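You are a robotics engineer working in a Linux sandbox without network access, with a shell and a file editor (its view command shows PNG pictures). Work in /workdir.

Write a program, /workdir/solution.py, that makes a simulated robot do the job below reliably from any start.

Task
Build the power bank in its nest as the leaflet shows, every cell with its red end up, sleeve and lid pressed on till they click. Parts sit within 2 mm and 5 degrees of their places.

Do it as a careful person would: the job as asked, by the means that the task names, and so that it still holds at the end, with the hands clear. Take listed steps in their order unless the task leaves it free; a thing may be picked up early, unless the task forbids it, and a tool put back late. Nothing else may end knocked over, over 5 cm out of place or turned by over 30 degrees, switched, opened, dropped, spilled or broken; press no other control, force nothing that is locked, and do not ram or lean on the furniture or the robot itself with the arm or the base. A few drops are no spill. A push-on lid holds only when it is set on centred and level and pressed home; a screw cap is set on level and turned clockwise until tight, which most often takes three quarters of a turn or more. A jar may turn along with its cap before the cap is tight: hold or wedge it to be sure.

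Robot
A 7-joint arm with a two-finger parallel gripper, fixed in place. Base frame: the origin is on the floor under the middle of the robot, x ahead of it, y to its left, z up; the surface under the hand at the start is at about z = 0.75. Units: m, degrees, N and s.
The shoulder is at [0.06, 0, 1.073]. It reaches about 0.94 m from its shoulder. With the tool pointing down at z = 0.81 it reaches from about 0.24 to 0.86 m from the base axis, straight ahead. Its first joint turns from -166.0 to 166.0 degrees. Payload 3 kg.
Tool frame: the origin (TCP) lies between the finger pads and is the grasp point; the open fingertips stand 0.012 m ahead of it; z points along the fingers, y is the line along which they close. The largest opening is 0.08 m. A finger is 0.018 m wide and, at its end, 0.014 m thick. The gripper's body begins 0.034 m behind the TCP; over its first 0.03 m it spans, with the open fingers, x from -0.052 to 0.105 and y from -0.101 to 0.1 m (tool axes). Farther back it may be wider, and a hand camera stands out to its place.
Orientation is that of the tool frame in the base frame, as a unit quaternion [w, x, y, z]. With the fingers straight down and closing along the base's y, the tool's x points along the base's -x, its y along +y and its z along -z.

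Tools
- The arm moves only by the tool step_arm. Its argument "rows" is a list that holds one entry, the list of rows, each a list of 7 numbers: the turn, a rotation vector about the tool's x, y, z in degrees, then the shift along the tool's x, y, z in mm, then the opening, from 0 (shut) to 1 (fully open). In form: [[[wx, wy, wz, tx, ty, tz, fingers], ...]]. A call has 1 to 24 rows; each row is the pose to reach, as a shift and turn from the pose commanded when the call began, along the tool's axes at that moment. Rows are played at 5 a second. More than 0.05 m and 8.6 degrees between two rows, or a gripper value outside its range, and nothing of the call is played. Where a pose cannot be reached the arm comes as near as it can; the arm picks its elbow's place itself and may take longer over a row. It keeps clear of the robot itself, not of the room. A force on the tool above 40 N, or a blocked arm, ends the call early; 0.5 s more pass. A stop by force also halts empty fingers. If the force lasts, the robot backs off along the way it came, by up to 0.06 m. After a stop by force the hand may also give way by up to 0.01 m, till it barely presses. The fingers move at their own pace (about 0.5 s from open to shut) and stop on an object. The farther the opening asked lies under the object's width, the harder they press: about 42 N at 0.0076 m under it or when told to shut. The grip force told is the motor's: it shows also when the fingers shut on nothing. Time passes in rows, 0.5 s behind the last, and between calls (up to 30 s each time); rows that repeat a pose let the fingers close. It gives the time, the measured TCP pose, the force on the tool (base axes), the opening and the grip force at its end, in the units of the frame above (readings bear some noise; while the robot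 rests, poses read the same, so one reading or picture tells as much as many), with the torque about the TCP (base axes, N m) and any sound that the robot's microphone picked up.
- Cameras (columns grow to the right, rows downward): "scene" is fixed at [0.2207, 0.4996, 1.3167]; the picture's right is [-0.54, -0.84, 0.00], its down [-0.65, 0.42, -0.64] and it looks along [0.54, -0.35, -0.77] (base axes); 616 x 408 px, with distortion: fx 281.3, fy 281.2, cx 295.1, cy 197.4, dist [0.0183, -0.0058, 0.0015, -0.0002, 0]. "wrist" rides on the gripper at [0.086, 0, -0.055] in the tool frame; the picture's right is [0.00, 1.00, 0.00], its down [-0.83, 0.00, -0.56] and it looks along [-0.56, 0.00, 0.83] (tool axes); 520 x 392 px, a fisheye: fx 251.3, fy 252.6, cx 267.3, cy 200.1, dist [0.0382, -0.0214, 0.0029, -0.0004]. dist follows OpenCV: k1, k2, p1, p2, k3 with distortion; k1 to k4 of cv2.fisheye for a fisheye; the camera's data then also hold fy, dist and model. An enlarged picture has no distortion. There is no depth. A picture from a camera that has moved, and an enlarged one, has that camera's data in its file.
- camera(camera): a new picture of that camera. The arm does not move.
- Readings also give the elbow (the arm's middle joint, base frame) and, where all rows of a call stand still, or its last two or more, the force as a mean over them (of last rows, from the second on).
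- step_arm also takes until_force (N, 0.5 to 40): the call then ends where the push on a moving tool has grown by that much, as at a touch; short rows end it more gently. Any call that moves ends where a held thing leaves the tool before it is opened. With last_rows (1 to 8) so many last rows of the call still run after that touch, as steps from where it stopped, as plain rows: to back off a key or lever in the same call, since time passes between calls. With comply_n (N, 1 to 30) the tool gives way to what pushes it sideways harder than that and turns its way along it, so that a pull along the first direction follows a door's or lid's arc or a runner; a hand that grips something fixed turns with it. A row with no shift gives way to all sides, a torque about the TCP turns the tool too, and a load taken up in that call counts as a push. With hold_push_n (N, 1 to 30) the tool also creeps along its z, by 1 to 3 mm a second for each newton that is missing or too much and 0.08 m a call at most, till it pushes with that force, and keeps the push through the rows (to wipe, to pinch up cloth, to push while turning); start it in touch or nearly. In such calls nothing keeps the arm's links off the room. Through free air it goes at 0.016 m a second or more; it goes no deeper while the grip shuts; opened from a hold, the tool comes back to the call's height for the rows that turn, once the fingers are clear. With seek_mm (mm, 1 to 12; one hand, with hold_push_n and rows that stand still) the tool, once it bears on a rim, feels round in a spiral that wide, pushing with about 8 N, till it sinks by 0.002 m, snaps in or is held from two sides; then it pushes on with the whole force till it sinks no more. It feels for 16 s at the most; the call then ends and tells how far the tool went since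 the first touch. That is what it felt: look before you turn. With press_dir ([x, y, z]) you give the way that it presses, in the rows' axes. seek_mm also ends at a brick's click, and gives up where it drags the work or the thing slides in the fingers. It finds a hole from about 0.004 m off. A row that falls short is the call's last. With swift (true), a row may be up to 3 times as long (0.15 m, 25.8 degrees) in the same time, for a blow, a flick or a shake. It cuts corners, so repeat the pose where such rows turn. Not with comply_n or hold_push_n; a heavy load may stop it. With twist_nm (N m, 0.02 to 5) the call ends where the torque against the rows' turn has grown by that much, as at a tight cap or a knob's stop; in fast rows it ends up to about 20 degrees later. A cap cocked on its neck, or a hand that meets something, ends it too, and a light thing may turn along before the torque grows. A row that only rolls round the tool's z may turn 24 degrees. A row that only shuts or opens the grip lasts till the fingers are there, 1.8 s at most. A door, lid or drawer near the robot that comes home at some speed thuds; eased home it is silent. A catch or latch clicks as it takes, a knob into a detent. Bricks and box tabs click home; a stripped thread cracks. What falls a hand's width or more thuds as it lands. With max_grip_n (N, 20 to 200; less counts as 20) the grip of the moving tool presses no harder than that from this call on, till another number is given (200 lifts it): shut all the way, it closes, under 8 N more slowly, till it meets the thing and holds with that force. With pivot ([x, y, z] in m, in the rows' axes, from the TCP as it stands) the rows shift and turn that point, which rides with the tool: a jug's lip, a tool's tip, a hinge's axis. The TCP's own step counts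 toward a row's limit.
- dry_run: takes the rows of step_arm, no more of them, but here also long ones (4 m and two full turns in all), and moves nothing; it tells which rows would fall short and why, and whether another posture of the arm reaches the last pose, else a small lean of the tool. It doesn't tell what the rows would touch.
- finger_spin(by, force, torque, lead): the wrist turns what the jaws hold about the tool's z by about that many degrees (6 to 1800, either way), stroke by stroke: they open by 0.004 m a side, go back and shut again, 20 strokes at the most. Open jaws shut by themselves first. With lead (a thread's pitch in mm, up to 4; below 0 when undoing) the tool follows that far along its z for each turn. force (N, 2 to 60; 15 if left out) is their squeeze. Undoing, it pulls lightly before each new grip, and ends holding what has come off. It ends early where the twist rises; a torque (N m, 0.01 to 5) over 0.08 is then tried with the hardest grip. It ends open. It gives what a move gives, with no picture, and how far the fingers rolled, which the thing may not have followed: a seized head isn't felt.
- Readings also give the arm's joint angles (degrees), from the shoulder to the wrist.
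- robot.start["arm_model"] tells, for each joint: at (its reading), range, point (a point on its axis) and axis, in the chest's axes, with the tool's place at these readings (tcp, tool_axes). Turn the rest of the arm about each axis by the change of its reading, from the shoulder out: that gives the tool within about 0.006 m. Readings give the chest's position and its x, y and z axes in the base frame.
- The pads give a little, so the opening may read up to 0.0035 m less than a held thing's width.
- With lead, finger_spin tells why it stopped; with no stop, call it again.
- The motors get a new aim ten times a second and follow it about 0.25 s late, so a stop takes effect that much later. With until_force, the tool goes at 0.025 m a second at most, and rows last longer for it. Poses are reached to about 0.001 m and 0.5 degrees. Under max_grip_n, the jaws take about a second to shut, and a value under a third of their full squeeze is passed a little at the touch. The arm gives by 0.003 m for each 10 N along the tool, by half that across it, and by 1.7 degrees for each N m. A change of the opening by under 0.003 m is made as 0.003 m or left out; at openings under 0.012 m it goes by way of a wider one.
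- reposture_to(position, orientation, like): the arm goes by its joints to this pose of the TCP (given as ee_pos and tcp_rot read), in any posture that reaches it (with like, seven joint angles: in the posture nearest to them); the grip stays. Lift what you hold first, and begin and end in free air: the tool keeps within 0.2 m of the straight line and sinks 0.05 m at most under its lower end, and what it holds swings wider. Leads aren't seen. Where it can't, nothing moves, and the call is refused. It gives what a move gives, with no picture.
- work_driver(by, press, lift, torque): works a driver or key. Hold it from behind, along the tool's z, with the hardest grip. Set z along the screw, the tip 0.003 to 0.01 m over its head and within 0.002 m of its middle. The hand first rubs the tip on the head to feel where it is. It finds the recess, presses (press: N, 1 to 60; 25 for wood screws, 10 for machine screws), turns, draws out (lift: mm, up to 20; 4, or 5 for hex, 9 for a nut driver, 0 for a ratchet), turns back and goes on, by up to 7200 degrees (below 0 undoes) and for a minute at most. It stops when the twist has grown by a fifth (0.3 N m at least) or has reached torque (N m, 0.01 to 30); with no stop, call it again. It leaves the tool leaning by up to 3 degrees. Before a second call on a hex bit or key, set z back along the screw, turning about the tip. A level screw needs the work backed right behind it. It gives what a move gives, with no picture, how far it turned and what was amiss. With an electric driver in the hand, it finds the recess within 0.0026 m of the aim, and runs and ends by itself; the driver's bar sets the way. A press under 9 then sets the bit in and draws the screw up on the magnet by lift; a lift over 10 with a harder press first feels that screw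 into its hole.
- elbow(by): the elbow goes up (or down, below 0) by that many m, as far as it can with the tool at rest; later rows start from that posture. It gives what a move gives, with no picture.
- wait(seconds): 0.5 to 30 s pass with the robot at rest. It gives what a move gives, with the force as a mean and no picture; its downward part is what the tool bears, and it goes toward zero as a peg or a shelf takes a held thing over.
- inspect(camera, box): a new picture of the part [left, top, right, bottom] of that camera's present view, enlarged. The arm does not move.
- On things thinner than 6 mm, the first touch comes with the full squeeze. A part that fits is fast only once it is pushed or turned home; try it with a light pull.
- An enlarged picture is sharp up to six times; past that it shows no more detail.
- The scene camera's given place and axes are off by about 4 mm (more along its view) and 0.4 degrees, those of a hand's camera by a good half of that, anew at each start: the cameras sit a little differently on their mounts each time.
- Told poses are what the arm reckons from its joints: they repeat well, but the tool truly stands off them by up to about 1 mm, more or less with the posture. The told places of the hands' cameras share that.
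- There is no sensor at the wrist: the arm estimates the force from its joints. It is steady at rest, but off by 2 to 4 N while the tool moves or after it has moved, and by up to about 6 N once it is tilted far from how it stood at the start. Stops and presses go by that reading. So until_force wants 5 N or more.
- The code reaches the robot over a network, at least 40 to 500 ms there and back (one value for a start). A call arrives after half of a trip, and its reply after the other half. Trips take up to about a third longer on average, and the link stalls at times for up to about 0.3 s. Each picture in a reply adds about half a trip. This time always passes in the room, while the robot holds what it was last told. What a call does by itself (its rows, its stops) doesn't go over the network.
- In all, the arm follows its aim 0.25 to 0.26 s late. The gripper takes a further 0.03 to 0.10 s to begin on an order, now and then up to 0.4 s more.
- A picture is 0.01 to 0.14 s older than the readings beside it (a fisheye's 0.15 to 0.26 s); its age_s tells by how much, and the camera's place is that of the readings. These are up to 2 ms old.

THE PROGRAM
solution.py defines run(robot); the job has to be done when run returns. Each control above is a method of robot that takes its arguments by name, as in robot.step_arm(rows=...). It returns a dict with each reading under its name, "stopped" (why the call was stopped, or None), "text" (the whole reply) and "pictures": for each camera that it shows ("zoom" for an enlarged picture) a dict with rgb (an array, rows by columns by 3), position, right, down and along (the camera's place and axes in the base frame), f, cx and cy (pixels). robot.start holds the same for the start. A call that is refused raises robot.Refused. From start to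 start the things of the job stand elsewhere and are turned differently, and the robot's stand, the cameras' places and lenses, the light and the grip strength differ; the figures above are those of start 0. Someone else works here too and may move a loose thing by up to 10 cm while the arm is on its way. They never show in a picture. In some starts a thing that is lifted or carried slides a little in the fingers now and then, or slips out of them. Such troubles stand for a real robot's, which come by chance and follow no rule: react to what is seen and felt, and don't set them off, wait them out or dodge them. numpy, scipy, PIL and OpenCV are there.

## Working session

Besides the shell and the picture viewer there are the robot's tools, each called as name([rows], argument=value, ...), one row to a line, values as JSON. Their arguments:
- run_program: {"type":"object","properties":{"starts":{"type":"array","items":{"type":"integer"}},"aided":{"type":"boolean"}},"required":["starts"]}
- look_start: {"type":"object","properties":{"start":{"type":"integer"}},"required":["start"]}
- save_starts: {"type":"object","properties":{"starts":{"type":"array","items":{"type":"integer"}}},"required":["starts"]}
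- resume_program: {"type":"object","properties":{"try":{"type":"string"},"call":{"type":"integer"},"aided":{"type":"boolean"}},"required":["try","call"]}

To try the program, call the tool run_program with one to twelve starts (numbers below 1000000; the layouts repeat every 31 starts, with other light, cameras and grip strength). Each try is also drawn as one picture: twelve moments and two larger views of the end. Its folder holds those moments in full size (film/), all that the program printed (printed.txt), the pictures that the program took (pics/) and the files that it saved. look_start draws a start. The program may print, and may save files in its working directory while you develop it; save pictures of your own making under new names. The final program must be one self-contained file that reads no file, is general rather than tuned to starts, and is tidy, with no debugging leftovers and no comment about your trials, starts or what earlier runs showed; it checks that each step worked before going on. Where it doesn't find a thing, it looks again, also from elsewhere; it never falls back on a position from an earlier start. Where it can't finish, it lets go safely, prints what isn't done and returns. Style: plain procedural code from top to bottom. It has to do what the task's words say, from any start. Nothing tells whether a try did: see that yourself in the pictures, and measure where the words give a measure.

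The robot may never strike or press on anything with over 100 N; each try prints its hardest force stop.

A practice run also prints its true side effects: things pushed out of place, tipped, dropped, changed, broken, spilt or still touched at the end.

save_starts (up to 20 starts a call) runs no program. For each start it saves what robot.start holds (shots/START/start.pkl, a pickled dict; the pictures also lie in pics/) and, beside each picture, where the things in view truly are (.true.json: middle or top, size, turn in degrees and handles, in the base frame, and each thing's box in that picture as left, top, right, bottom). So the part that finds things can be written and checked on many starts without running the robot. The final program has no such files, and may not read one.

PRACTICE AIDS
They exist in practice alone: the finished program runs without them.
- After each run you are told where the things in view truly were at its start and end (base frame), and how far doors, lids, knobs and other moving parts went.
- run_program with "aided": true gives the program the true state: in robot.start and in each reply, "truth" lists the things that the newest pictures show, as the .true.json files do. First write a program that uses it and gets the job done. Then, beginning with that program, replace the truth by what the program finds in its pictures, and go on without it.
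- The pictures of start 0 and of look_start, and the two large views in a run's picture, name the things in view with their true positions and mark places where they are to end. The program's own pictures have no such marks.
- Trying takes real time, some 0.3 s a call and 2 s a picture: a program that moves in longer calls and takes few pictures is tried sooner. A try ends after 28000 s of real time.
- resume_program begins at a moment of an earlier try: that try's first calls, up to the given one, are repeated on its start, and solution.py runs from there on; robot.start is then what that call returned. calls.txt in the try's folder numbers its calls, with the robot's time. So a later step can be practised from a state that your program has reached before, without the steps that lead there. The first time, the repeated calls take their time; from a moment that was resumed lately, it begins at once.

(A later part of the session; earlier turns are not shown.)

```bash
cd /workdir; cat src/20_shapes.py src/40_arm.py
```

```text
# ---------------------------------------------------------------- shapes of the parts

def prism(length, width, radius, low, high, at=(0, 0), edges="top bottom sides"):
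    """A rounded box in mm, with the edges of it that show in a picture."""
    return SimpleNamespace(half=np.array([length, width]) * MM / 2, radius=radius * MM, low=low * MM,
                           high=high * MM, at=np.array(at) * MM, edges=edges.split())


def block(length, width, low, high, at=(0, 0)):
    """A box in mm, as its middle and its half sizes."""
    return np.array([*at, (low + high) / 2]) * MM, np.array([length, width, high - low]) * MM / 2


def walls(length, width, thickness, low, high):
    return ([block(length, thickness, low, high, (0, side * (width - thickness) / 2)) for side in (-1, 1)]
            + [block(thickness, width, low, high, (side * (length - thickness) / 2, 0)) for side in (-1, 1)])


HOLES = [(x, y) for x in (-22, 0, 22) for y in (-11, 11)]
CELL_RADIUS, CELL_LENGTH = 9.2 * MM, 65 * MM
RIM = 18 * MM

OUTLINES = {
    "nest": [prism(120.6, 96.4, 5, 0, 5.6, edges="top"), prism(90.6, 67.6, 4, 6, 11.6, edges="top"),
             prism(79.2, 57, 0, 6, 12, edges="top"), prism(75, 53, 3, 6, 17.6, edges="top"),
             prism(70.4, 48.3, 0, 9, 16.5, edges="top"),
             prism(8, 8, 4, 6, 7.8, (-53.5, 0), "top"), prism(8, 8, 4, 6, 7.8, (53.5, 0), "top")],
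    "plate": [prism(69, 47, 3, 0, 1.5, edges="contour")] + [prism(12.2, 12.2, 6.1, 0, 1.9, at, "top") for at in HOLES],
    "spacer": ([prism(69, 47, 3, 0, 20)] + [prism(21.1, 21.1, 10.55, 0, 20, at, "top") for at in HOLES]
               + [prism(19, 19, 9.5, 0, 20, at, "under") for at in HOLES]),
    "cell": [prism(18.4, 18.4, 9.2, 0.2, 64.7), prism(18.4, 18.4, 9.2, 57.2, 64.7, edges="band")],
    "cap": [prism(69.1, 47.1, 3, 0, 12.2), prism(59.3, 39.2, 0, 0, 12.2, edges="top"),
            prism(8, 6, 0, 0, 9.6, (-20, 0), "top"), prism(8, 6, 0, 0, 9.6, (20, 0), "top")]
           + [prism(21.1, 21.1, 10.55, 0, 8, at, "under") for at in HOLES],
    "board": [prism(55.8, 36, 1.5, 0, 1.2, edges="contour"), prism(41.9, 14, 0.3, 1.2, 15.6),
              prism(39.9, 12, 0, 0, 16.6, edges="top"), prism(5.3, 5.3, 2.65, 0, 17, edges="top")],
    "sleeve": [prism(75, 53, 3.7, 0, 72), prism(70.3, 48.2, 0, 1.1, 70.9, edges="top bottom")],
    "lid": [prism(74.9, 53, 4, 5.5, 11), prism(43.2, 16, 0, 0, 11, edges="top under"),
            prism(69, 47, 3, 0, 5.5, edges="under")],
}
BODIES = {
    "nest": ([block(120, 96, 0, 5.6)] + walls(90, 67, 5, 6, 11.6) + walls(74, 52, 1.8, 6, 16.5)
             + walls(75, 53, 1.2, 6, 17.6) + [block(70, 48, 6, 8.8)]),
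    "plate": [block(69, 47, 0, 1.5)],
    "spacer": [block(69, 43, 0, 20), block(65, 47, 0, 20)],
    "cell": [block(17, 7, 0, 65), block(7, 17, 0, 65), block(13, 13, 0, 65)],
    "cap": [block(69, 43, 0, 9.5), block(65, 47, 0, 9.5)] + walls(67.5, 45.5, 4, 9.5, 12),
    "board": [block(56, 36, 0, 1.2), block(42, 14, 1.2, 15.6), block(40, 12, 15.6, 16.6)],
    "sleeve": ([block(72.6, 50.6, 1.4, 70.6)] + [block(68, 1.2, 0, 72, (0, y)) for y in (-25.9, 25.9)]
               + [block(1.2, 46, 0, 72, (x, 0)) for x in (-36.9, 36.9)]),
    "lid": [block(75, 47, 5, 11), block(69, 53, 5, 11), block(69, 47, 0, 5)],
}


def part_of(name, pose):
    return SimpleNamespace(name=name, pose=pose, moves=0)


def middle_of(part):
    return apply(part.pose, BODIES[part.name][0][0])


def end_for_end(name, pose):
    """The pose of a part that fills the same place upside down."""
    return pose @ shift(z=height_of(name)) @ turn("y", 180)


def canonical(name, pose):
    """A cell looks the same however it is rolled; its y is taken to point as far up as it can."""
    return pose @ turn("z", heading(pose[2, :2]) - 90) if name == "cell" else pose


def height_of(name):
    return max(middle[2] + half[2] for middle, half in BODIES[name])


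def boxes_of(name, pose):
    return [(pose @ shift(*middle), half) for middle, half in BODIES[name]]


def rim_pieces(shape):
    """Short pieces of a prism's outline: five points each, and the outward normals there."""
    along = np.linspace(-0.4, 0.4, 5)
    if shape.radius >= shape.half.min() - 1e-6:
        count = 12 if shape.radius > 8 * MM else 6
        angles = (np.arange(count)[:, None] + along) * 2 * np.pi / count
        normals = np.stack([np.cos(angles), np.sin(angles)], -1)
        return shape.at + shape.radius * normals, normals
    points, normals = [], []
    for normal in np.array([[1.0, 0], [-1, 0], [0, 1], [0, -1]]):
        tangent = normal[::-1]
        reach = np.abs(tangent) @ shape.half - max(shape.radius, 0.7 * MM)
        count = max(1, round(reach / (3 * MM)))
        spots = ((np.arange(count)[:, None] + 0.5 + along) / count * 2 - 1) * reach
        points.append(shape.at + normal * shape.half + spots[..., None] * tangent)
        normals.append(np.broadcast_to(normal, points[-1].shape))
    return np.concatenate(points), np.concatenate(normals)


def edge_pieces(name, eye):
    """The pieces of a part's edges that face an eye; both are given in the part's frame."""
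    pieces = []
    for shape in OUTLINES[name]:
        points, normals = rim_pieces(shape)
        facing = np.sum(normals[:, 2] * (eye[:2] - points[:, 2]), -1) > 0
        over, under = eye[2] > shape.high, eye[2] < shape.low
        kinds = {"top": [(shape.high, facing | over)], "bottom": [(shape.low, facing | under)],
                 "contour": [(shape.high, ~facing), (shape.low, facing | under)],
                 "band": [(shape.low, facing)], "under": [(shape.low, np.full(len(points), under))]}
        for height, keep in (ring for kind in shape.edges for ring in kinds.get(kind, [])):
            pieces.append(np.concatenate([points[keep], np.full((keep.sum(), 5, 1), height)], -1))
        if "sides" in shape.edges:
            count = max(1, round((shape.high - shape.low) / (6 * MM)))
            heights = shape.low + (shape.high - shape.low) / count * (
                np.arange(count)[:, None] + np.linspace(0.15, 0.85, 5))
            for corner in np.array([[1, 1], [1, -1], [-1, 1], [-1, -1]]):
                middle = shape.at + corner * (shape.half - shape.radius)
                toward = eye[:2] - middle
                spread = np.arccos(min(1.0, shape.radius / np.linalg.norm(toward)))
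                for angle in np.radians(heading(toward)) + np.array([-spread, spread]):
                    normal = np.array([np.cos(angle), np.sin(angle)])
                    if np.all(normal * corner > 0):
                        spot = np.broadcast_to(middle + shape.radius * normal, (count, 5, 2))
                        pieces.append(np.concatenate([spot, heights[..., None]], -1))
    return np.concatenate(pieces)


def crossings(points, rays, boxes, margin):
    """For each box, grown by a margin: how many rays from each point its line enters and leaves the box."""
    for pose, half in boxes:
        start, ray = (points - pose[:3, 3]) @ pose[:3, :3], rays @ pose[:3, :3] + 1e-12
        size = np.maximum(half + margin, 1e-5)
        a, b = (-size - start) / ray, (size - start) / ray
        yield np.minimum(a, b).max(1), np.maximum(a, b).min(1)


def hidden(points, eye, boxes, margin=0.0):
    """Which points lie behind one of the boxes, seen from the eye."""
    result = np.zeros(len(points), bool)
    for near, far in crossings(points, eye - points, boxes, margin):
        result |= (near < far) & (far > 0) & (near < 1)
    return result


def rise_over(points, boxes, margin=0.0):
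    """How far each point would have to rise to be over all the boxes; below 0 where it could sink."""
    rise = np.full(len(points), -1.0)
    for low, high in crossings(points, UP, boxes, margin):
        rise = np.where(low < high, np.maximum(rise, high), rise)
    return rise


def gap_to(points, boxes):
    """How far each point is from the nearest box; below 0 inside one."""
    gaps = np.full(len(points), 1.0)
    for pose, half in boxes:
        out = np.abs((points - pose[:3, 3]) @ pose[:3, :3]) - half
        gaps = np.minimum(gaps, np.linalg.norm(np.maximum(out, 0), axis=1) + np.minimum(out.max(1), 0))
    return gaps


def hand_boxes(tool, opening):
    side = opening / MM / 2
    parts = [block(64, 204, -100, -36)]
    for sign in (-1, 1):
        parts += [block(18, 14, -7, 12, (0, sign * (side + 7))), block(20, 18, -36, -7, (0, sign * (side + 17)))]
    return [(tool @ shift(*middle), half) for middle, half in parts]


def box_points(middle, half, spacing):
    """Points all over the faces of a box."""
    lines = [np.linspace(-h, h, 2 + int(2 * h / spacing)) for h in half]
    points = np.stack(np.meshgrid(*lines), -1).reshape(-1, 3)
    return middle + points[np.any(np.abs(points) > half - 1e-9, 1)]


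def points_of(name):
    return np.concatenate([box_points(*body, 8 * MM) for body in BODIES[name]])


PALM_POINTS = np.concatenate([box_points(*body, 12 * MM) for body in (
    block(44, 202, -44, -34), block(84, 202, -110, -44, (-10, 0)), block(36, 44, -95, -44, (87, 0)),
    block(110, 110, -250, -110))])


def finger_points(opening):
    """Points round both fingers, whose ends have rounded corners."""
    outline = (0, 12), (4.5, 12), (7.7, 10.7), (9, 7.5), (9, 0), (9, -7)
    points = [(x * sign, y, z) for sign in (-1, 1) for x, z in outline for y in (0, 7, 14)]
    points += [(x, y, z) for x in (-10, 10) for z, ys in ((-18, (14, 21)), (-26, (12, 26))) for y in ys]
    points = np.array(points) * MM + [0, opening / 2, 0]
    return np.concatenate([points, points * [1, -1, 1]])


# ---------------------------------------------------------------- the arm

FULL_OPENING = 80 * MM
CARRYING_STEP = 11 * MM
ANY_REASON = [""]
DOWN = turn("y", 180)


def take_reading(job, reply):
    w, x, y, z = reply["tcp_rot"]
    job.reply = reply
    job.tool = pose_of(reply["ee_pos"], Rotation.from_quat([x, y, z, w]).as_matrix())
    job.joints = np.array(reply["joint angles"], float)
    job.opening = reply["opening"]
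    job.clicks += any(word in str(reply.get("heard")) for word in ("snap", "click"))


def arm_frames(job, joints):
    """For rows of joint angles: the tool's places and axes, and the joints' places and axes."""
    model, chest = job.arm, job.chest
    rotation, offset = np.tile(np.eye(3), (len(joints), 1, 1)), np.zeros((len(joints), 3))
    places, axes = [], []
    for i in range(7):
        point, axis = chest + model["point"][i], unit(np.array(model["axis"][i], float))
        places.append(rotation @ point + offset)
        axes.append(rotation @ axis)
        cross, angle = np.cross(np.eye(3), axis), np.radians(joints[:, i] - model["at"][i])[:, None, None]
        rotation = rotation @ (np.eye(3) + np.sin(angle) * cross + (1 - np.cos(angle)) * (cross @ cross))
        offset = places[-1] - rotation @ point
    return (rotation @ (chest + model["tcp"]) + offset, rotation @ np.array(model["tool_axes"]).T,
            np.stack(places, 1), np.stack(axes, 1))


def tool_poses(job, joints):
    tcp, rotation, _, _ = arm_frames(job, joints)
    return np.array([pose_of(*frame) for frame in zip(tcp, Rotation.from_matrix(rotation).as_matrix())])


def solve_joints(job, goal, joints, rounds):
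    """Draws rows of joint angles to a tool pose, or each to its own, the third joint held.
    Gives them and which arrived."""
    low, high = np.array(job.arm["range"]).T
    for _ in range(rounds):
        tcp, rotation, places, axes = arm_frames(job, joints)
        twist = Rotation.from_matrix(goal[..., :3, :3] @ rotation.transpose(0, 2, 1)).as_rotvec()
        error = np.c_[goal[..., :3, 3] - tcp, 0.3 * twist]
        rates = np.concatenate([np.cross(axes, tcp[:, None] - places), 0.3 * axes], 2)
        rates[:, 2] = 0
        normal = rates.transpose(0, 2, 1) @ rates + 1e-4 * np.eye(6)
        change = np.degrees(rates @ np.linalg.solve(normal, error[..., None]))[..., 0]
        joints = np.clip(joints + change / np.maximum(1, np.abs(change).max(1, keepdims=True) / 20), low, high)
    return joints, np.linalg.norm(error, axis=1) < 0.5 * MM


def within_reach(job, goal):
    return np.linalg.norm(apply(goal, [0, 0, -0.207]) - job.shoulder) < 0.805


def postures(job, goals):
    """Postures for the first of some tool poses from which the arm can go on through the others,
    the most comfortable first, and their costs."""
    if not all(within_reach(job, goal) for goal in goals):
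        return np.zeros((0, 7)), np.zeros(0)
    low, high = np.array(job.arm["range"]).T
    bearing = heading(goals[0][:3, 3] - job.shoulder)
    seeds = np.array([[bearing - swivel, 40, swivel, 105, forearm, 35, roll] for swivel in (-30, -15, 0, 15, 30)
                      for forearm in (-100, 0, 100) for roll in (-160, -45, 70)], float)
    first, good = solve_joints(job, goals[0], seeds, 35)
    first = first[good]
    if len(first) == 0:
        return first, np.zeros(0)
    first = first[np.unique(np.round(first[:, [2, 4, 6]] / 5), axis=0, return_index=True)[1]]
    joints, costs = first, np.zeros(len(first))
    for goal in goals:
        joints, good = solve_joints(job, goal, joints, 10)
        margin = np.minimum(joints - low, high - joints)
        margin[:, 3] -= 18
        cost = ((joints[:, 2] / 30)**2 + np.sum(np.maximum(0, 22 - margin)**2, 1) / 100
                + np.maximum(0, 22 - joints[:, 5]) / 8 + np.abs(joints - first).max(1) / 40)
        wrist_height = arm_frames(job, joints)[2][:, 4, 2] - job.bench[2, 3]
        costs = np.maximum(costs, np.where(good & (margin.min(1) > 2) & (wrist_height > 0.085), cost, np.inf))
    order = np.argsort(costs)[:np.isfinite(costs).sum()]
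    return first[order], costs[order]


def lose(job, part):
    """Notes that a part is no longer known to be where it was."""
    job.loose = [other for other in job.loose if other is not part]
    job.last_seen[part.name] = part


def check_hold(job):
    if job.held and job.opening < job.held.width - 4 * MM:
        name = job.held.name
        lose(job, part_of(name, job.tool @ job.held.pose))
        job.held = None
        raise Trouble(f"the {name} slipped out of the fingers")


def poses_between(start, goal, step):
    way = vector_of(inverse(start) @ goal)
    count = int(max(1, np.ceil(np.linalg.norm(way[:3]) / step), np.ceil(np.degrees(np.linalg.norm(way[3:])) / 6)))
    return [start @ step_of(way * k / count) for k in range(1, count + 1)]


def move(job, goal, step=40 * MM, guard=None, rest=0, may_stop=(), push=None, via=()):
    """Moves the tool straight to a pose, or via others, by at most step a row. With a guard (N) the move ends
    at a touch; with a push (N) the tool keeps bearing on what is ahead of it.
    Tells whether it was stopped; but for that touch a stop is trouble, unless may_stop names its reason."""
    options = {"until_force": guard} if guard else {"hold_push_n": push} if push else {}
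    ends = [job.aim, *via, goal]
    poses = [pose for start, end in zip(ends, ends[1:]) for pose in poses_between(start, end, step)] + [goal] * rest
    while poses:
        played, poses = poses[:24], poses[24:]
        ways = [vector_of(inverse(job.aim) @ pose) for pose in played]
        rows = np.array([[*np.degrees(way[3:]), *way[:3] / MM, job.fingers / FULL_OPENING] for way in ways])
        rows = stress_rows(job, rows, len(via))  # DEV
        take_reading(job, job.robot.step_arm(rows=[rows.tolist()], **options))
        stopped = job.reply["stopped"]
        job.aim = job.tool if stopped or push else played[-1]
        job.aim = job.aim if stopped or push else played[len(rows) - 1]  # DEV
        log(job, "carry" if len(via) else "move", goal); stress_drop(job)  # DEV
        check_hold(job)
        if stopped and any(reason in stopped for reason in ["force"] * bool(guard) + list(may_stop)):
            return True
        if stopped and (job.held or "left the tool" not in stopped):
            raise Trouble(f"the arm was stopped: {stopped}")
        if stopped:
            poses = poses_between(job.aim, goal, step) + [goal] * rest
    return False


def move_exactly(job, goal, tolerance=0.35 * MM, step=10 * MM):
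    """Moves to a pose and makes up for what the joints' friction leaves over."""
    move(job, goal, step, rest=1)
    for _ in range(4):
        miss = inverse(job.tool) @ goal
        if np.linalg.norm(miss[:3, 3]) < tolerance:
            break
        move(job, job.aim @ step_of(0.8 * vector_of(miss)), rest=1)


def approach(job, goal, step):
    """Moves the empty hand in among the things on the bench, and takes it back if it meets one."""
    start = job.aim
    if move(job, goal, step, guard=9, rest=1):
        move(job, start, 10 * MM)
        raise Trouble("the hand met something")


def set_fingers(job, opening):
    job.fingers = float(np.clip(opening, 0, FULL_OPENING))
    move(job, job.aim, rest=2)


def raised(pose, height):
    return shift(z=height) @ pose


def moved_points(job, poses, joints):
    """For each of some tool poses and postures: points on the hand, on its load and under the wrist."""
    points = np.concatenate([PALM_POINTS[::2], finger_points(job.opening)])
    if job.held:
        points = np.concatenate([points, apply(job.held.pose, points_of(job.held.name))])
    wrist = arm_frames(job, joints)[2][:, 4, None] + box_points(np.zeros(3), np.full(3, 0.062), 0.03)
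    return np.concatenate([np.array([apply(pose, points) for pose in poses]), wrist], 1)


def path_is_clear(job, start, end, boxes):
    """Whether the hand and the wrist keep off the boxes from one posture to another."""
    joints = np.linspace(start, end, 3 + int(np.abs(end - start).max() / 2.5))
    points = moved_points(job, tool_poses(job, joints), joints).reshape(-1, 3)
    return gap_to(points[points[:, 2] < job.bench[2, 3] + 0.3], boxes).min(initial=1) > 7 * MM


def swing(job, goal, joints, depth=0):
    """Goes by the joints to a posture; in halves where the robot won't take it in one."""
    x, y, z, w = Rotation.from_matrix(goal[:3, :3]).as_quat().tolist()
    try:
        reply = job.robot.reposture_to(position=goal[:3, 3].tolist(), orientation=[w, x, y, z], like=joints.tolist())
    except job.robot.Refused as refusal:
        if depth == 2:
            raise Trouble(f"the arm can't get there: {refusal}")
        halfway = (job.joints + joints) / 2
        swing(job, tool_poses(job, halfway[None])[0], halfway, depth + 1)
        swing(job, goal, joints, depth + 1)
        return
    take_reading(job, reply)
    job.aim = job.tool if reply["stopped"] else goal
    log(job, "swing", goal)  # DEV
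    check_hold(job)
    if reply["stopped"]:
        raise Trouble(f"the arm was stopped: {reply['stopped']}")


def lifted(job, pose, joints, height):
    """A tool pose and its posture, raised to a height as far as the arm can."""
    (higher,), reached = solve_joints(job, raised(pose, max(0, height - pose[2, 3])), joints[None], 12)
    return (raised(pose, max(0, height - pose[2, 3])), higher) if reached[0] else (pose, joints)


def swing_clear(job, goal, joints, boxes):
    """Swings the empty hand to a pose, over the things on the bench. Tells whether it could."""
    start, first, end, last = job.aim, job.joints, goal, joints
    for height in min(start[2, 3], end[2, 3]) + np.array([0, 0.02, 0.04, 0.06, 0.09, 0.12, 0.16, 0.22]):
        (start, first), (end, last) = lifted(job, start, first, height), lifted(job, end, last, height)
        if path_is_clear(job, first, last, boxes):
            if distance(start, job.aim) > MM:
                move(job, start, 20 * MM)
            swing(job, end, last)
            if distance(end, goal) > MM:
                approach(job, goal, 10 * MM)
            return True
    return False


def low_way(job, goal, end, boxes, straightness):
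    """Tool poses and postures on the way to a goal that keep the load just over the things on the bench,
    or None. The joints turn evenly, but for what it takes to straighten the way and to keep it low."""
    count = 3 + int(max(np.abs(end - job.joints).max() / 4, distance(job.aim, goal) / CARRYING_STEP))
    joints = np.linspace(job.joints, end, count)
    poses = tool_poses(job, joints)
    poses[:, :3, 3] += straightness * (np.linspace(job.aim[:3, 3], goal[:3, 3], count) - poses[:, :3, 3])
    points = moved_points(job, poses, solve_joints(job, poses, joints, 12)[0])
    rises = rise_over(points.reshape(-1, 3), boxes, 14 * MM).reshape(count, -1).max(1)
    rises[[0, -1]] = rises[[0, -1]].clip(0)
    apart = np.abs(np.arange(count)[:, None] - np.arange(count))
    poses[:, 2, 3] += np.max(rises - CARRYING_STEP * (apart - 1).clip(0), 1)
    joints, reached = solve_joints(job, poses, joints, 15)
    return (poses, joints) if reached.all() and np.abs(np.diff(joints, axis=0)).max() < 12 else None


def carry(job, goal, end, boxes):
    """Carries the load to a pose, slowly and low over the bench. Tells whether it could."""
    way = low_way(job, goal, end, boxes, 1) or low_way(job, goal, end, boxes, 0.5) or low_way(job, goal, end, boxes, 0)
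    if way:
        for stretch in np.array_split(np.arange(len(way[0])), 1 + len(way[0]) // 20):
            poses, joints = way[0][stretch], way[1][stretch[-1]]
            short = move(job, poses[-1], CARRYING_STEP + 2 * MM, may_stop=["out of reach"], via=poses[:-1])
            if short or np.abs(job.joints - joints).max() > 10:
                swing(job, poses[-1], joints)
        if distance(job.aim, goal) > MM:
            move(job, goal, 8 * MM)
    return bool(way)


def travel(job, goal, onward=()):
    """Takes the tool to a pose, in a posture that suits the poses that follow. Where it can, the empty hand
    keeps higher than any loose part stands."""
    choices, costs = postures(job, [goal, *onward])
    order = np.argsort(costs + np.abs(choices - job.joints).max(1) / 150)
    known, anywhere = obstacles(job), [(job.bench, np.array([0.25, 0.45, 0.075]))]
    ways = [(carry, known)] if job.held else [(swing_clear, known + anywhere), (swing_clear, known)]
    if not any(way(job, goal, joints, boxes) for joints in choices[order[:6]] for way, boxes in ways):
        raise Trouble("no clear way for the arm")
```

```bash
cd /workdir; cat src/60_plan.py
```

```text
# ---------------------------------------------------------------- choosing grasps and places

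RACK_PITCH = 34 * MM
RACK_SLOTS = [(-0.14, 0.04 + RACK_PITCH * i) for i in range(6)]
RACK_HEIGHT = 3.8 * MM
PLATE_REST, REST_HEIGHT = (-0.025, 0.165), 11 * MM
FIXTURES = [
    (shift(0.2, 0, -0.05), np.array([0.43, 1.0, 0.05])),                            # the bench
    (shift(-0.14, 0.125, 0.002), np.array([0.04, 0.105, 0.002])),                   # the cell rack
    (shift(*PLATE_REST, 0.0015), np.array([0.03, 0.03, 0.0015])),                   # the plate's rest
    (shift(*PLATE_REST, 0.005), np.array([0.017, 0.027, 0.005])),
    (shift(0, -0.6, 0.04), np.array([0.2, 0.205, 0.04])),                           # other work, right and left
    (shift(0, 0.6, 0.021), np.array([0.2, 0.215, 0.021])),
]
LEAFLET = (shift(-4 * MM) @ turn("y", 35) @ shift(0.1, 0, 0.16), np.array([0.1, 0.25, 0.18]))
OTHER_LEAFLETS = [shift(0.19, -0.5), shift(0.19, 0.5)]
# What the fingers close on, in mm: its length, width and top, and how far down they take it to seat
# it and to shift it about.
HANDLES = {"plate": (69, 47, 1.5, 3.6, 3.6), "spacer": (69, 47, 20, 9.5, 14), "cap": (69, 47, 12, 9, 10.3),
           "board": (42, 14, 16.6, 9.5, 12.5), "sleeve": (75, 53, 72, 15, 15), "lid": (75, 53, 11, 5.3, 9.3)}
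# The same for a flat part that has fallen over: its length, its width and the height of the middle of its sides.
SIDES = {"plate": (69, 47, 0.8), "spacer": (69, 47, 10), "cap": (69, 47, 6), "board": (56, 36, 0.6),
         "lid": (75, 53, 8.2)}
LEANS = (0, -15, 15, -25, 28, -33, -42)


def obstacles(job, without=(), doubt=0.0):
    """The boxes of the things on the bench. Those of loose parts are widened by the doubt about their places,
    but for the cells, which lie too close together for that."""
    leaflets = [(foot @ LEAFLET[0], LEAFLET[1]) for foot in [job.leaflet, *OTHER_LEAFLETS]]
    boxes = [(job.bench @ pose, half) for pose, half in FIXTURES + leaflets] + boxes_of("nest", job.nest)
    for parts, wider in ((job.built, 0.0), (job.loose, doubt)):
        for part in parts:
            if not any(part is other for other in without):
                boxes += [(pose, half + wider * (part.name != "cell") * (1 - np.abs(pose[2, :3])))
                          for pose, half in boxes_of(part.name, part.pose)]
    return boxes


def hand_fits(tool, opening, boxes, room=0.7 * MM):
    return (gap_to(apply(tool, finger_points(opening)), boxes).min() > room
            and gap_to(apply(tool, PALM_POINTS), boxes).min() > room + 5 * MM)


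def is_upright(pose):
    return pose[2, 2] > 0.9


def grasp_of(pose, width, cost):
    return SimpleNamespace(pose=pose, width=width, cost=cost, opening=min(width + 9 * MM, FULL_OPENING), feels=False)


def grasps_from_above(length, width, tips, leans, offsets, cost=0.0):
    """Grasps across the width of a level frame, with the fingers' lowest point at a given height."""
    grasps = []
    for flip in (0, 180):
        for lean in leans:
            angle = np.radians(abs(lean))
            height = tips + (7.5 * np.cos(angle) + 4.5 * np.sin(angle) + 4.5) * MM
            for offset in np.array(offsets) * (length / 2 - 10 * MM):
                pose = turn("z", flip) @ shift(offset, 0, height) @ turn("y", -lean) @ DOWN
                grasps.append(grasp_of(pose, width, cost + abs(lean) / 8 + abs(offset) / (10 * MM)))
    return grasps


def turned(grasps, frame):
    return [SimpleNamespace(**{**vars(grasp), "pose": frame @ grasp.pose}) for grasp in grasps]


def upright_grasps(name, seating):
    length, width, top, seat_depth, shift_depth = np.array(HANDLES[name]) * MM
    tips = top - (seat_depth if seating else shift_depth)
    leans, offsets = ((0, -10, 10), (0, 0.4, -0.4)) if seating else (LEANS, (0, 0.5, 1, -0.6, -1))
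    grasps = grasps_from_above(length, width, tips, leans, offsets)
    if not (seating and name == "sleeve"):
        grasps += turned(grasps_from_above(width, length, tips, leans, offsets, 2.5), turn("z", 90))
    if name == "plate":
        for grasp in grasps_from_above(length, width, 1.5 * MM, (0,), (0, 0.5, -0.5), 6):
            grasp.feels = True
            grasps.append(grasp)
    return grasps


def lying_grasps(name):
    """Grasps from above on a cell or the sleeve that lies with its y, or the sleeve's x, up."""
    level = pose_of(rotation=[[0, 1, 0], [0, 0, 1], [1, 0, 0]])
    if name == "cell":
        across = [grasp for depth, cost in ((5, 1), (2.5, 5)) for grasp in grasps_from_above(
            CELL_LENGTH, 2 * CELL_RADIUS, -depth * MM, LEANS, (0, 0.6, -0.6, 1.1, -1.1), cost)]
        by_the_ends = grasps_from_above(26 * MM, CELL_LENGTH, -6 * MM, LEANS, (0, 1, -1))
        return turned(across + turned(by_the_ends, turn("z", 90)), shift(z=CELL_LENGTH / 2) @ level)
    grasps = []
    for roll, width, height in ((0, 75, 53), (180, 75, 53), (90, 53, 75), (-90, 53, 75)):
        flat = grasps_from_above(72 * MM, width * MM, (height / 2 - 20) * MM, (0, -15, 15, -30), (0, 0.6, -0.6))
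        grasps += turned(flat, turn("z", roll) @ shift(z=36 * MM) @ level)
    return grasps


def fallen_grasps(part, leans):
    """Grasps from above, near either edge, on the sides of a flat part that lies any way up."""
    length, width, height = np.array(SIDES[part.name]) * MM
    floor, grasps = apply(part.pose, points_of(part.name))[:, 2].min(), []
    for way, along, across in ((0, length, width), (90, width, length)):
        frame = part.pose @ turn("z", way) @ shift(z=height)
        spots = apply(frame, [[side * (along / 2 - 5.5 * MM), 0, 0] for side in (-1, 1)])
        level = turn("z", heading(frame[:3, 1]) - 90) @ turn("x", 90 - angle_between(frame[:3, 1], UP))
        for spot in spots[spots[:, 2] > spots[:, 2].max() - 8 * MM]:
            from_above = grasps_from_above(along, across, max(-8 * MM, floor + 1.5 * MM - spot[2]), leans, [0])
            grasps += turned(from_above, inverse(part.pose) @ shift(*spot) @ level)
    for grasp in grasps:
        grasp.feels = part.name == "plate" and abs(part.pose[2, 2]) > 0.99
    body = boxes_of(part.name, np.eye(4))
    return [grasp for grasp in grasps if gap_to(apply(grasp.pose, PALM_POINTS), body).min() > 4 * MM]


def upending_grasps(name):
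    """Grasps on the top end with the hand at 45 degrees, so that it leans as much with the part
    lying as with the part standing."""
    leaning = turn("z", -90) @ turn("y", -45) @ DOWN
    if name == "cell":
        return [grasp_of(shift(0, 6.2 * MM, CELL_LENGTH + 1.5 * MM) @ leaning, 2 * CELL_RADIUS, 0)]
    return [grasp_of(turn("z", roll) @ shift(0, (height / 2 - 11) * MM, 64 * MM) @ leaning, width * MM, 0)
            for roll, width, height in ((0, 75, 53), (180, 75, 53), (90, 53, 75), (-90, 53, 75))]


def bottom_end_grasps(name):
    return turned(upending_grasps(name), end_for_end(name, np.eye(4)))


def seating_grasps(name):
    return upending_grasps(name) if name == "cell" else upright_grasps(name, True)


def backed(tool, by):
    return tool @ shift(z=-by)


def withdrawn(tool):
    return raised(backed(tool, 20 * MM), 30 * MM)


def pick_cost(job, pose, grasp, boxes):
    """How awkward a grasp is. One that has failed there is dearer, and out of the question after a second time."""
    tool = pose @ grasp.pose
    failures = sum(distance(tool, other) < 8 * MM and abs(tool[:3, 1] @ other[:3, 1]) > 0.9
                   for other in job.failed_grasps)
    if failures > 1 or tool[2, 2] > -0.6 or abs(tool[2, 1]) > 0.3 or not within_reach(job, tool):
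        return np.inf
    if not all(hand_fits(backed(tool, by), grasp.opening, boxes) for by in (0, 20 * MM, 60 * MM)):
        return np.inf
    costs = postures(job, [backed(tool, 65 * MM), tool, raised(tool, 30 * MM)])[1]
    return grasp.cost + 8 * failures + costs.min(initial=np.inf)


def can_set_down(tool, grasp, boxes):
    return tool[2, 2] < -0.5 and abs(tool[2, 1]) < 0.3 and hand_fits(tool, grasp.width + 4 * MM, boxes, 0.3 * MM)


def place_cost(job, pose, grasp, boxes):
    tool = pose @ grasp.pose
    if not within_reach(job, tool) or not can_set_down(tool, grasp, boxes):
        return np.inf
    return postures(job, [raised(tool, 70 * MM), tool, withdrawn(tool)])[1].min(initial=np.inf)


def cheapest(options, cost_of, enough=8):
    """The cheapest of (lower bound, option) pairs, found without costing them all; None if none will do."""
    best, best_cost, found = None, np.inf, 0
    for bound, option in sorted(options, key=lambda pair: pair[0]):
        if bound >= best_cost or found >= enough:
            break
        cost = cost_of(option)
        found += np.isfinite(cost)
        if cost < best_cost:
            best, best_cost = option, cost
    return best, best_cost


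def best_move(job, part, grasps, places, without=(), then=None):
    """The grasp and the place, out of (cost, pose) pairs, that suit each other and the arm best.
    then(pose) adds what the next step would cost from a place."""
    boxes = obstacles(job, [part, *without], 4 * MM)
    chosen, later = {}, {}

    def cost_of_place(index, grasp):
        bound, pose = places[index]
        cost = bound + place_cost(job, pose, grasp, boxes)
        if then and np.isfinite(cost):
            if index not in later:
                later[index] = then(pose)
            cost += later[index]
        return cost

    def cost_of_grasp(grasp):
        cost = pick_cost(job, part.pose, grasp, boxes)
        if not np.isfinite(cost):
            return cost
        options = [(bound, index) for index, (bound, _) in enumerate(places)]
        chosen[id(grasp)], more = cheapest(options, lambda index: cost_of_place(index, grasp), 24 if not then else 6)
        return cost + more

    grasp, cost = cheapest([(grasp.cost, grasp) for grasp in grasps], cost_of_grasp, 4)
    return grasp and SimpleNamespace(part=part, grasp=grasp, place=places[chosen[id(grasp)]][1], cost=cost, seats=False)


def next_pick_cost(job, part, grasps, without):
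    """What taking the part with one of these grasps would cost, as a function of where it is put."""
    boxes = obstacles(job, [part, *without], 4 * MM)
    return lambda pose: cheapest([(g.cost, g) for g in grasps], lambda g: pick_cost(job, pose, g, boxes), 2)[1]


def free_places(job, part, attitude, bearings, radius, away_from=None):
    """Poses on the bare bench, with their costs: the roomier, the nearer to where the part is and the nearer
    to a radius from the shoulder, the cheaper. The attitude is turned to these bearings from the shoulder's line."""
    points = apply(attitude, points_of(part.name))
    attitude = shift(*-points.mean(0)[:2], -points[:, 2].min()) @ attitude
    spots = apply(job.bench, [[x, y, 0] for x in np.arange(-0.16, 0.13, 0.02) for y in np.arange(-0.3, 0.31, 0.02)])
    boxes = obstacles(job, [part])[1:]
    room = gap_to(spots + 5 * MM * UP, boxes)
    costs = (np.maximum(0, np.abs(np.linalg.norm((spots - job.shoulder)[:, :2], axis=1) - radius) - 0.05) / 0.04
             + np.maximum(0, 0.08 - room) / 0.02 + np.linalg.norm(spots - middle_of(part), axis=1) / 0.15
             + np.maximum(0, 0.16 - np.linalg.norm(spots - job.nest[:3, 3], axis=1)) / 0.03)
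    if away_from:
        room[np.linalg.norm(spots - middle_of(away_from), axis=1) < 0.17] = 0
    places, taken = [], []
    for i in np.argsort(costs):
        if room[i] > 0.045 and len(taken) < 14 and all(np.linalg.norm(spots[i] - spot) > 0.035 for spot in taken):
            taken.append(spots[i])
            for bearing, cost in bearings:
                pose = shift(*spots[i]) @ turn("z", heading(spots[i] - job.shoulder) + bearing) @ attitude
                if gap_to(apply(pose, points_of(part.name)), boxes).min() > 10 * MM:
                    places.append((costs[i] + cost, pose))
    return places


def free_slots(job, cell):
    """The empty slots of the rack, as poses of a cell that lies there either way round
    with its red end standing out of the row."""
    places = []
    for x, y in RACK_SLOTS:
        middle = job.bench @ shift(x, y, RACK_HEIGHT + CELL_RADIUS)
        cost = np.linalg.norm(middle_of(cell) - middle[:3, 3]) / 0.1
        for way in (90, -90):
            for out in (16, 20):
                pose = middle @ turn("z", way) @ turn("x", 90) @ shift(z=out * MM - CELL_LENGTH / 2)
                if gap_to(apply(pose, points_of("cell")), loose_boxes(job, cell)).min(initial=1) > 5 * MM:
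                    places.append((cost + out / 20, pose))
    return places


def loose_boxes(job, without=None):
    return [box for part in job.loose if part is not without for box in boxes_of(part.name, part.pose)]


def attitude_of(pose):
    """How a part would rest on the bench, with its heading taken out: that of its x when it stands,
    else that of its z."""
    most = np.abs(pose[2, :3]).argmax()
    upward = pose[:3, most] * np.sign(pose[2, most])
    righting = np.radians(angle_between(upward, UP)) * unit(np.cross(upward, UP))
    level = step_of(np.r_[0, 0, 0, righting]) @ pose_of(rotation=pose[:3, :3])
    return turn("z", -heading(level[:3, 0 if most == 2 else 2])) @ level


def righting_move(job, part, without, away_from):
    """A move that turns a fallen flat part as far toward upright as the hand can, to be let go on an edge;
    or else one that lays it where that can be done. The board first has to lean on its sockets."""
    grasps, bearings = fallen_grasps(part, LEANS + (-46,)), [(bearing, 0) for bearing in range(0, 360, 30)]
    turns = [(axis, tilt) for tilt in (30, 55, 82, 90) for axis in "xy"]
    turns = turns[:4] + [("x", 128)] if part.name == "board" else turns
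    useful = []
    for attitude in [np.eye(4)] + [turn(axis, sign * tilt) for axis, tilt in turns for sign in (1, -1)]:
        if angle_between(attitude[:3, 2], UP) < angle_between(part.pose[:3, 2], UP) - 15:
            resting = resting_pose(part.name, attitude)
            fitting = [grasp for grasp in grasps if can_set_down(resting @ grasp.pose, grasp, FIXTURES[:1])]
            plan = best_move(job, part, fitting, free_places(job, part, attitude, bearings, 0.6, away_from), without)
            if plan:
                return plan
            useful += fitting
    places = free_places(job, part, pose_of(rotation=part.pose[:3, :3]), bearings, 0.6, away_from)
    return best_move(job, part, grasps, places, without, next_pick_cost(job, part, useful, without))


def handier_move(job, part, without=(), away_from=None):
    """A move that brings a part nearer to being seated: turned round, stood up or fetched nearer."""
    name = part.name
    if name in SIDES and not is_upright(part.pose):
        return righting_move(job, part, without, away_from)
    seatable = next_pick_cost(job, part, seating_grasps(name), without)
    toward_robot = [(180 + off, abs(abs(off) - 30) / 30) for off in (-50, -30, 0, 30, 50)]
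    if name == "cell":
        grasps = lying_grasps(name)
        tilted = abs(part.pose[2, 2]) > 0.2
        if tilted:
            grasps += upending_grasps(name) + bottom_end_grasps(name)
        in_the_rack = free_slots(job, part)
        on_the_bench = free_places(job, part, ON_ITS_FACE, toward_robot, 0.62, away_from)
        return (best_move(job, part, grasps, in_the_rack, without, seatable)
                or best_move(job, part, grasps, on_the_bench, without, seatable)
                or (tilted and best_move(job, part, grasps, in_the_rack + on_the_bench, without)))
    standing = free_places(job, part, np.eye(4), [(bearing, 0) for bearing in range(0, 360, 30)], 0.63, away_from)
    if name != "sleeve" or is_upright(part.pose):
        return best_move(job, part, upright_grasps(name, False), standing, without, seatable)
    upending = best_move(job, part, upending_grasps(name), standing, without, seatable)
    if upending and (upending.cost < 14 or part.moves):
        return upending
    upendable = next_pick_cost(job, part, upending_grasps(name), without)
    if part.pose[2, 2] < -0.7:
        lying = free_places(job, part, ON_ITS_FACE, toward_robot + [(way, 3) for way in (0, 60, -60)], 0.70, away_from)
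        lying += [(cost, pose @ turn("z", 180)) for cost, pose in lying]
        return best_move(job, part, bottom_end_grasps(name), lying, without)
    lying = free_places(job, part, attitude_of(part.pose), toward_robot, 0.70, away_from)
    return best_move(job, part, lying_grasps(name), lying, without, upendable) or upending


def plan_for(job, part, seats, without=()):
    """The next move on the way from where a part is to its seat; its field seats tells if it is the last."""
    direct = best_move(job, part, seating_grasps(part.name), seats, without)
    if direct and (direct.cost < 12 or part.moves):
        detour = None
    else:
        detour = handier_move(job, part, without)
    if direct and not detour:
        direct.seats = True
    return detour or direct


def next_move(job, parts, seats):
    """The next move toward seating one of some like parts, the first if it can be;
    if need be, that of another part which is in the way."""
    for part in parts:
        stands = part.name == "cell" and abs(part.pose[2, 2]) > 0.8
        for _ in range(12 if stands else 1):
            plan = plan_for(job, part, seats)
            if plan:
                return plan
            part.pose = part.pose @ turn("z", 30 * stands)
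        if np.linalg.norm((middle_of(part) - job.nest[:3, 3])[:2]) < 0.08:
            break
    part = parts[0]
    for other in sorted(job.loose, key=lambda other: np.linalg.norm(middle_of(other) - middle_of(part))):
        near = np.linalg.norm(middle_of(other) - middle_of(part)) < 0.17
        if other.name != part.name and near and plan_for(job, part, seats, [other]):
            plan = handier_move(job, other, away_from=part)
            if plan:
                return plan
    return None


def drag_for(job, part):
    """A way to draw a part with the shut fingertips to where it has more room: the tool's poses at
    the start and at the end. There is none for a part high on the stack, which that would upset."""
    boxes, points, middle = obstacles(job, [part]), apply(part.pose, points_of(part.name)), middle_of(part)
    if np.linalg.norm((middle - job.nest[:3, 3])[:2]) < 0.05 and points[:, 2].max() > job.bench[2, 3] + 0.06:
        return None

    def room(way):
        low = [np.minimum(gap_to(points + share * way, boxes[1:]), 0.02).mean() for share in (0.2, 0.5, 1)]
        return np.mean(low) + 0.2 * min(gap_to((middle + way + 0.06 * UP)[None], boxes[1:])[0], 0.12)

    ways = [turn("z", bearing)[:3, 0] * 0.06 for bearing in range(0, 360, 30)]
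    ways = sorted((way for way in ways if apply(inverse(job.bench), middle + way)[0] > -0.17), key=room)[:-6:-1]
    spots = [middle] + [0.3 * middle + 0.7 * points[(points @ way).argmax()] for way in ways]
    for lean in (0, 20, -20, 40, -40):
        for spot in spots:
            under = np.linalg.norm((points - spot)[:, :2], axis=1) < 0.012
            spot = shift(*spot[:2], points[under, 2].max(initial=middle[2]) + 12 * MM)
            for bearing in heading(middle - job.shoulder) + np.arange(0, 360, 20):
                start = spot @ turn("z", bearing) @ turn("y", lean) @ DOWN
                if not all(hand_fits(raised(start, height), 0, boxes) for height in (-3 * MM, 0.04)):
                    continue
                for way in ways:
                    tools = [raised(start, 0.04), start, shift(*way / 2) @ start, shift(*way) @ start]
                    if all(hand_fits(tool, 0, boxes) for tool in tools[2:]) and len(postures(job, tools)[0]):
                        return start, tools[-1]
    return None
```

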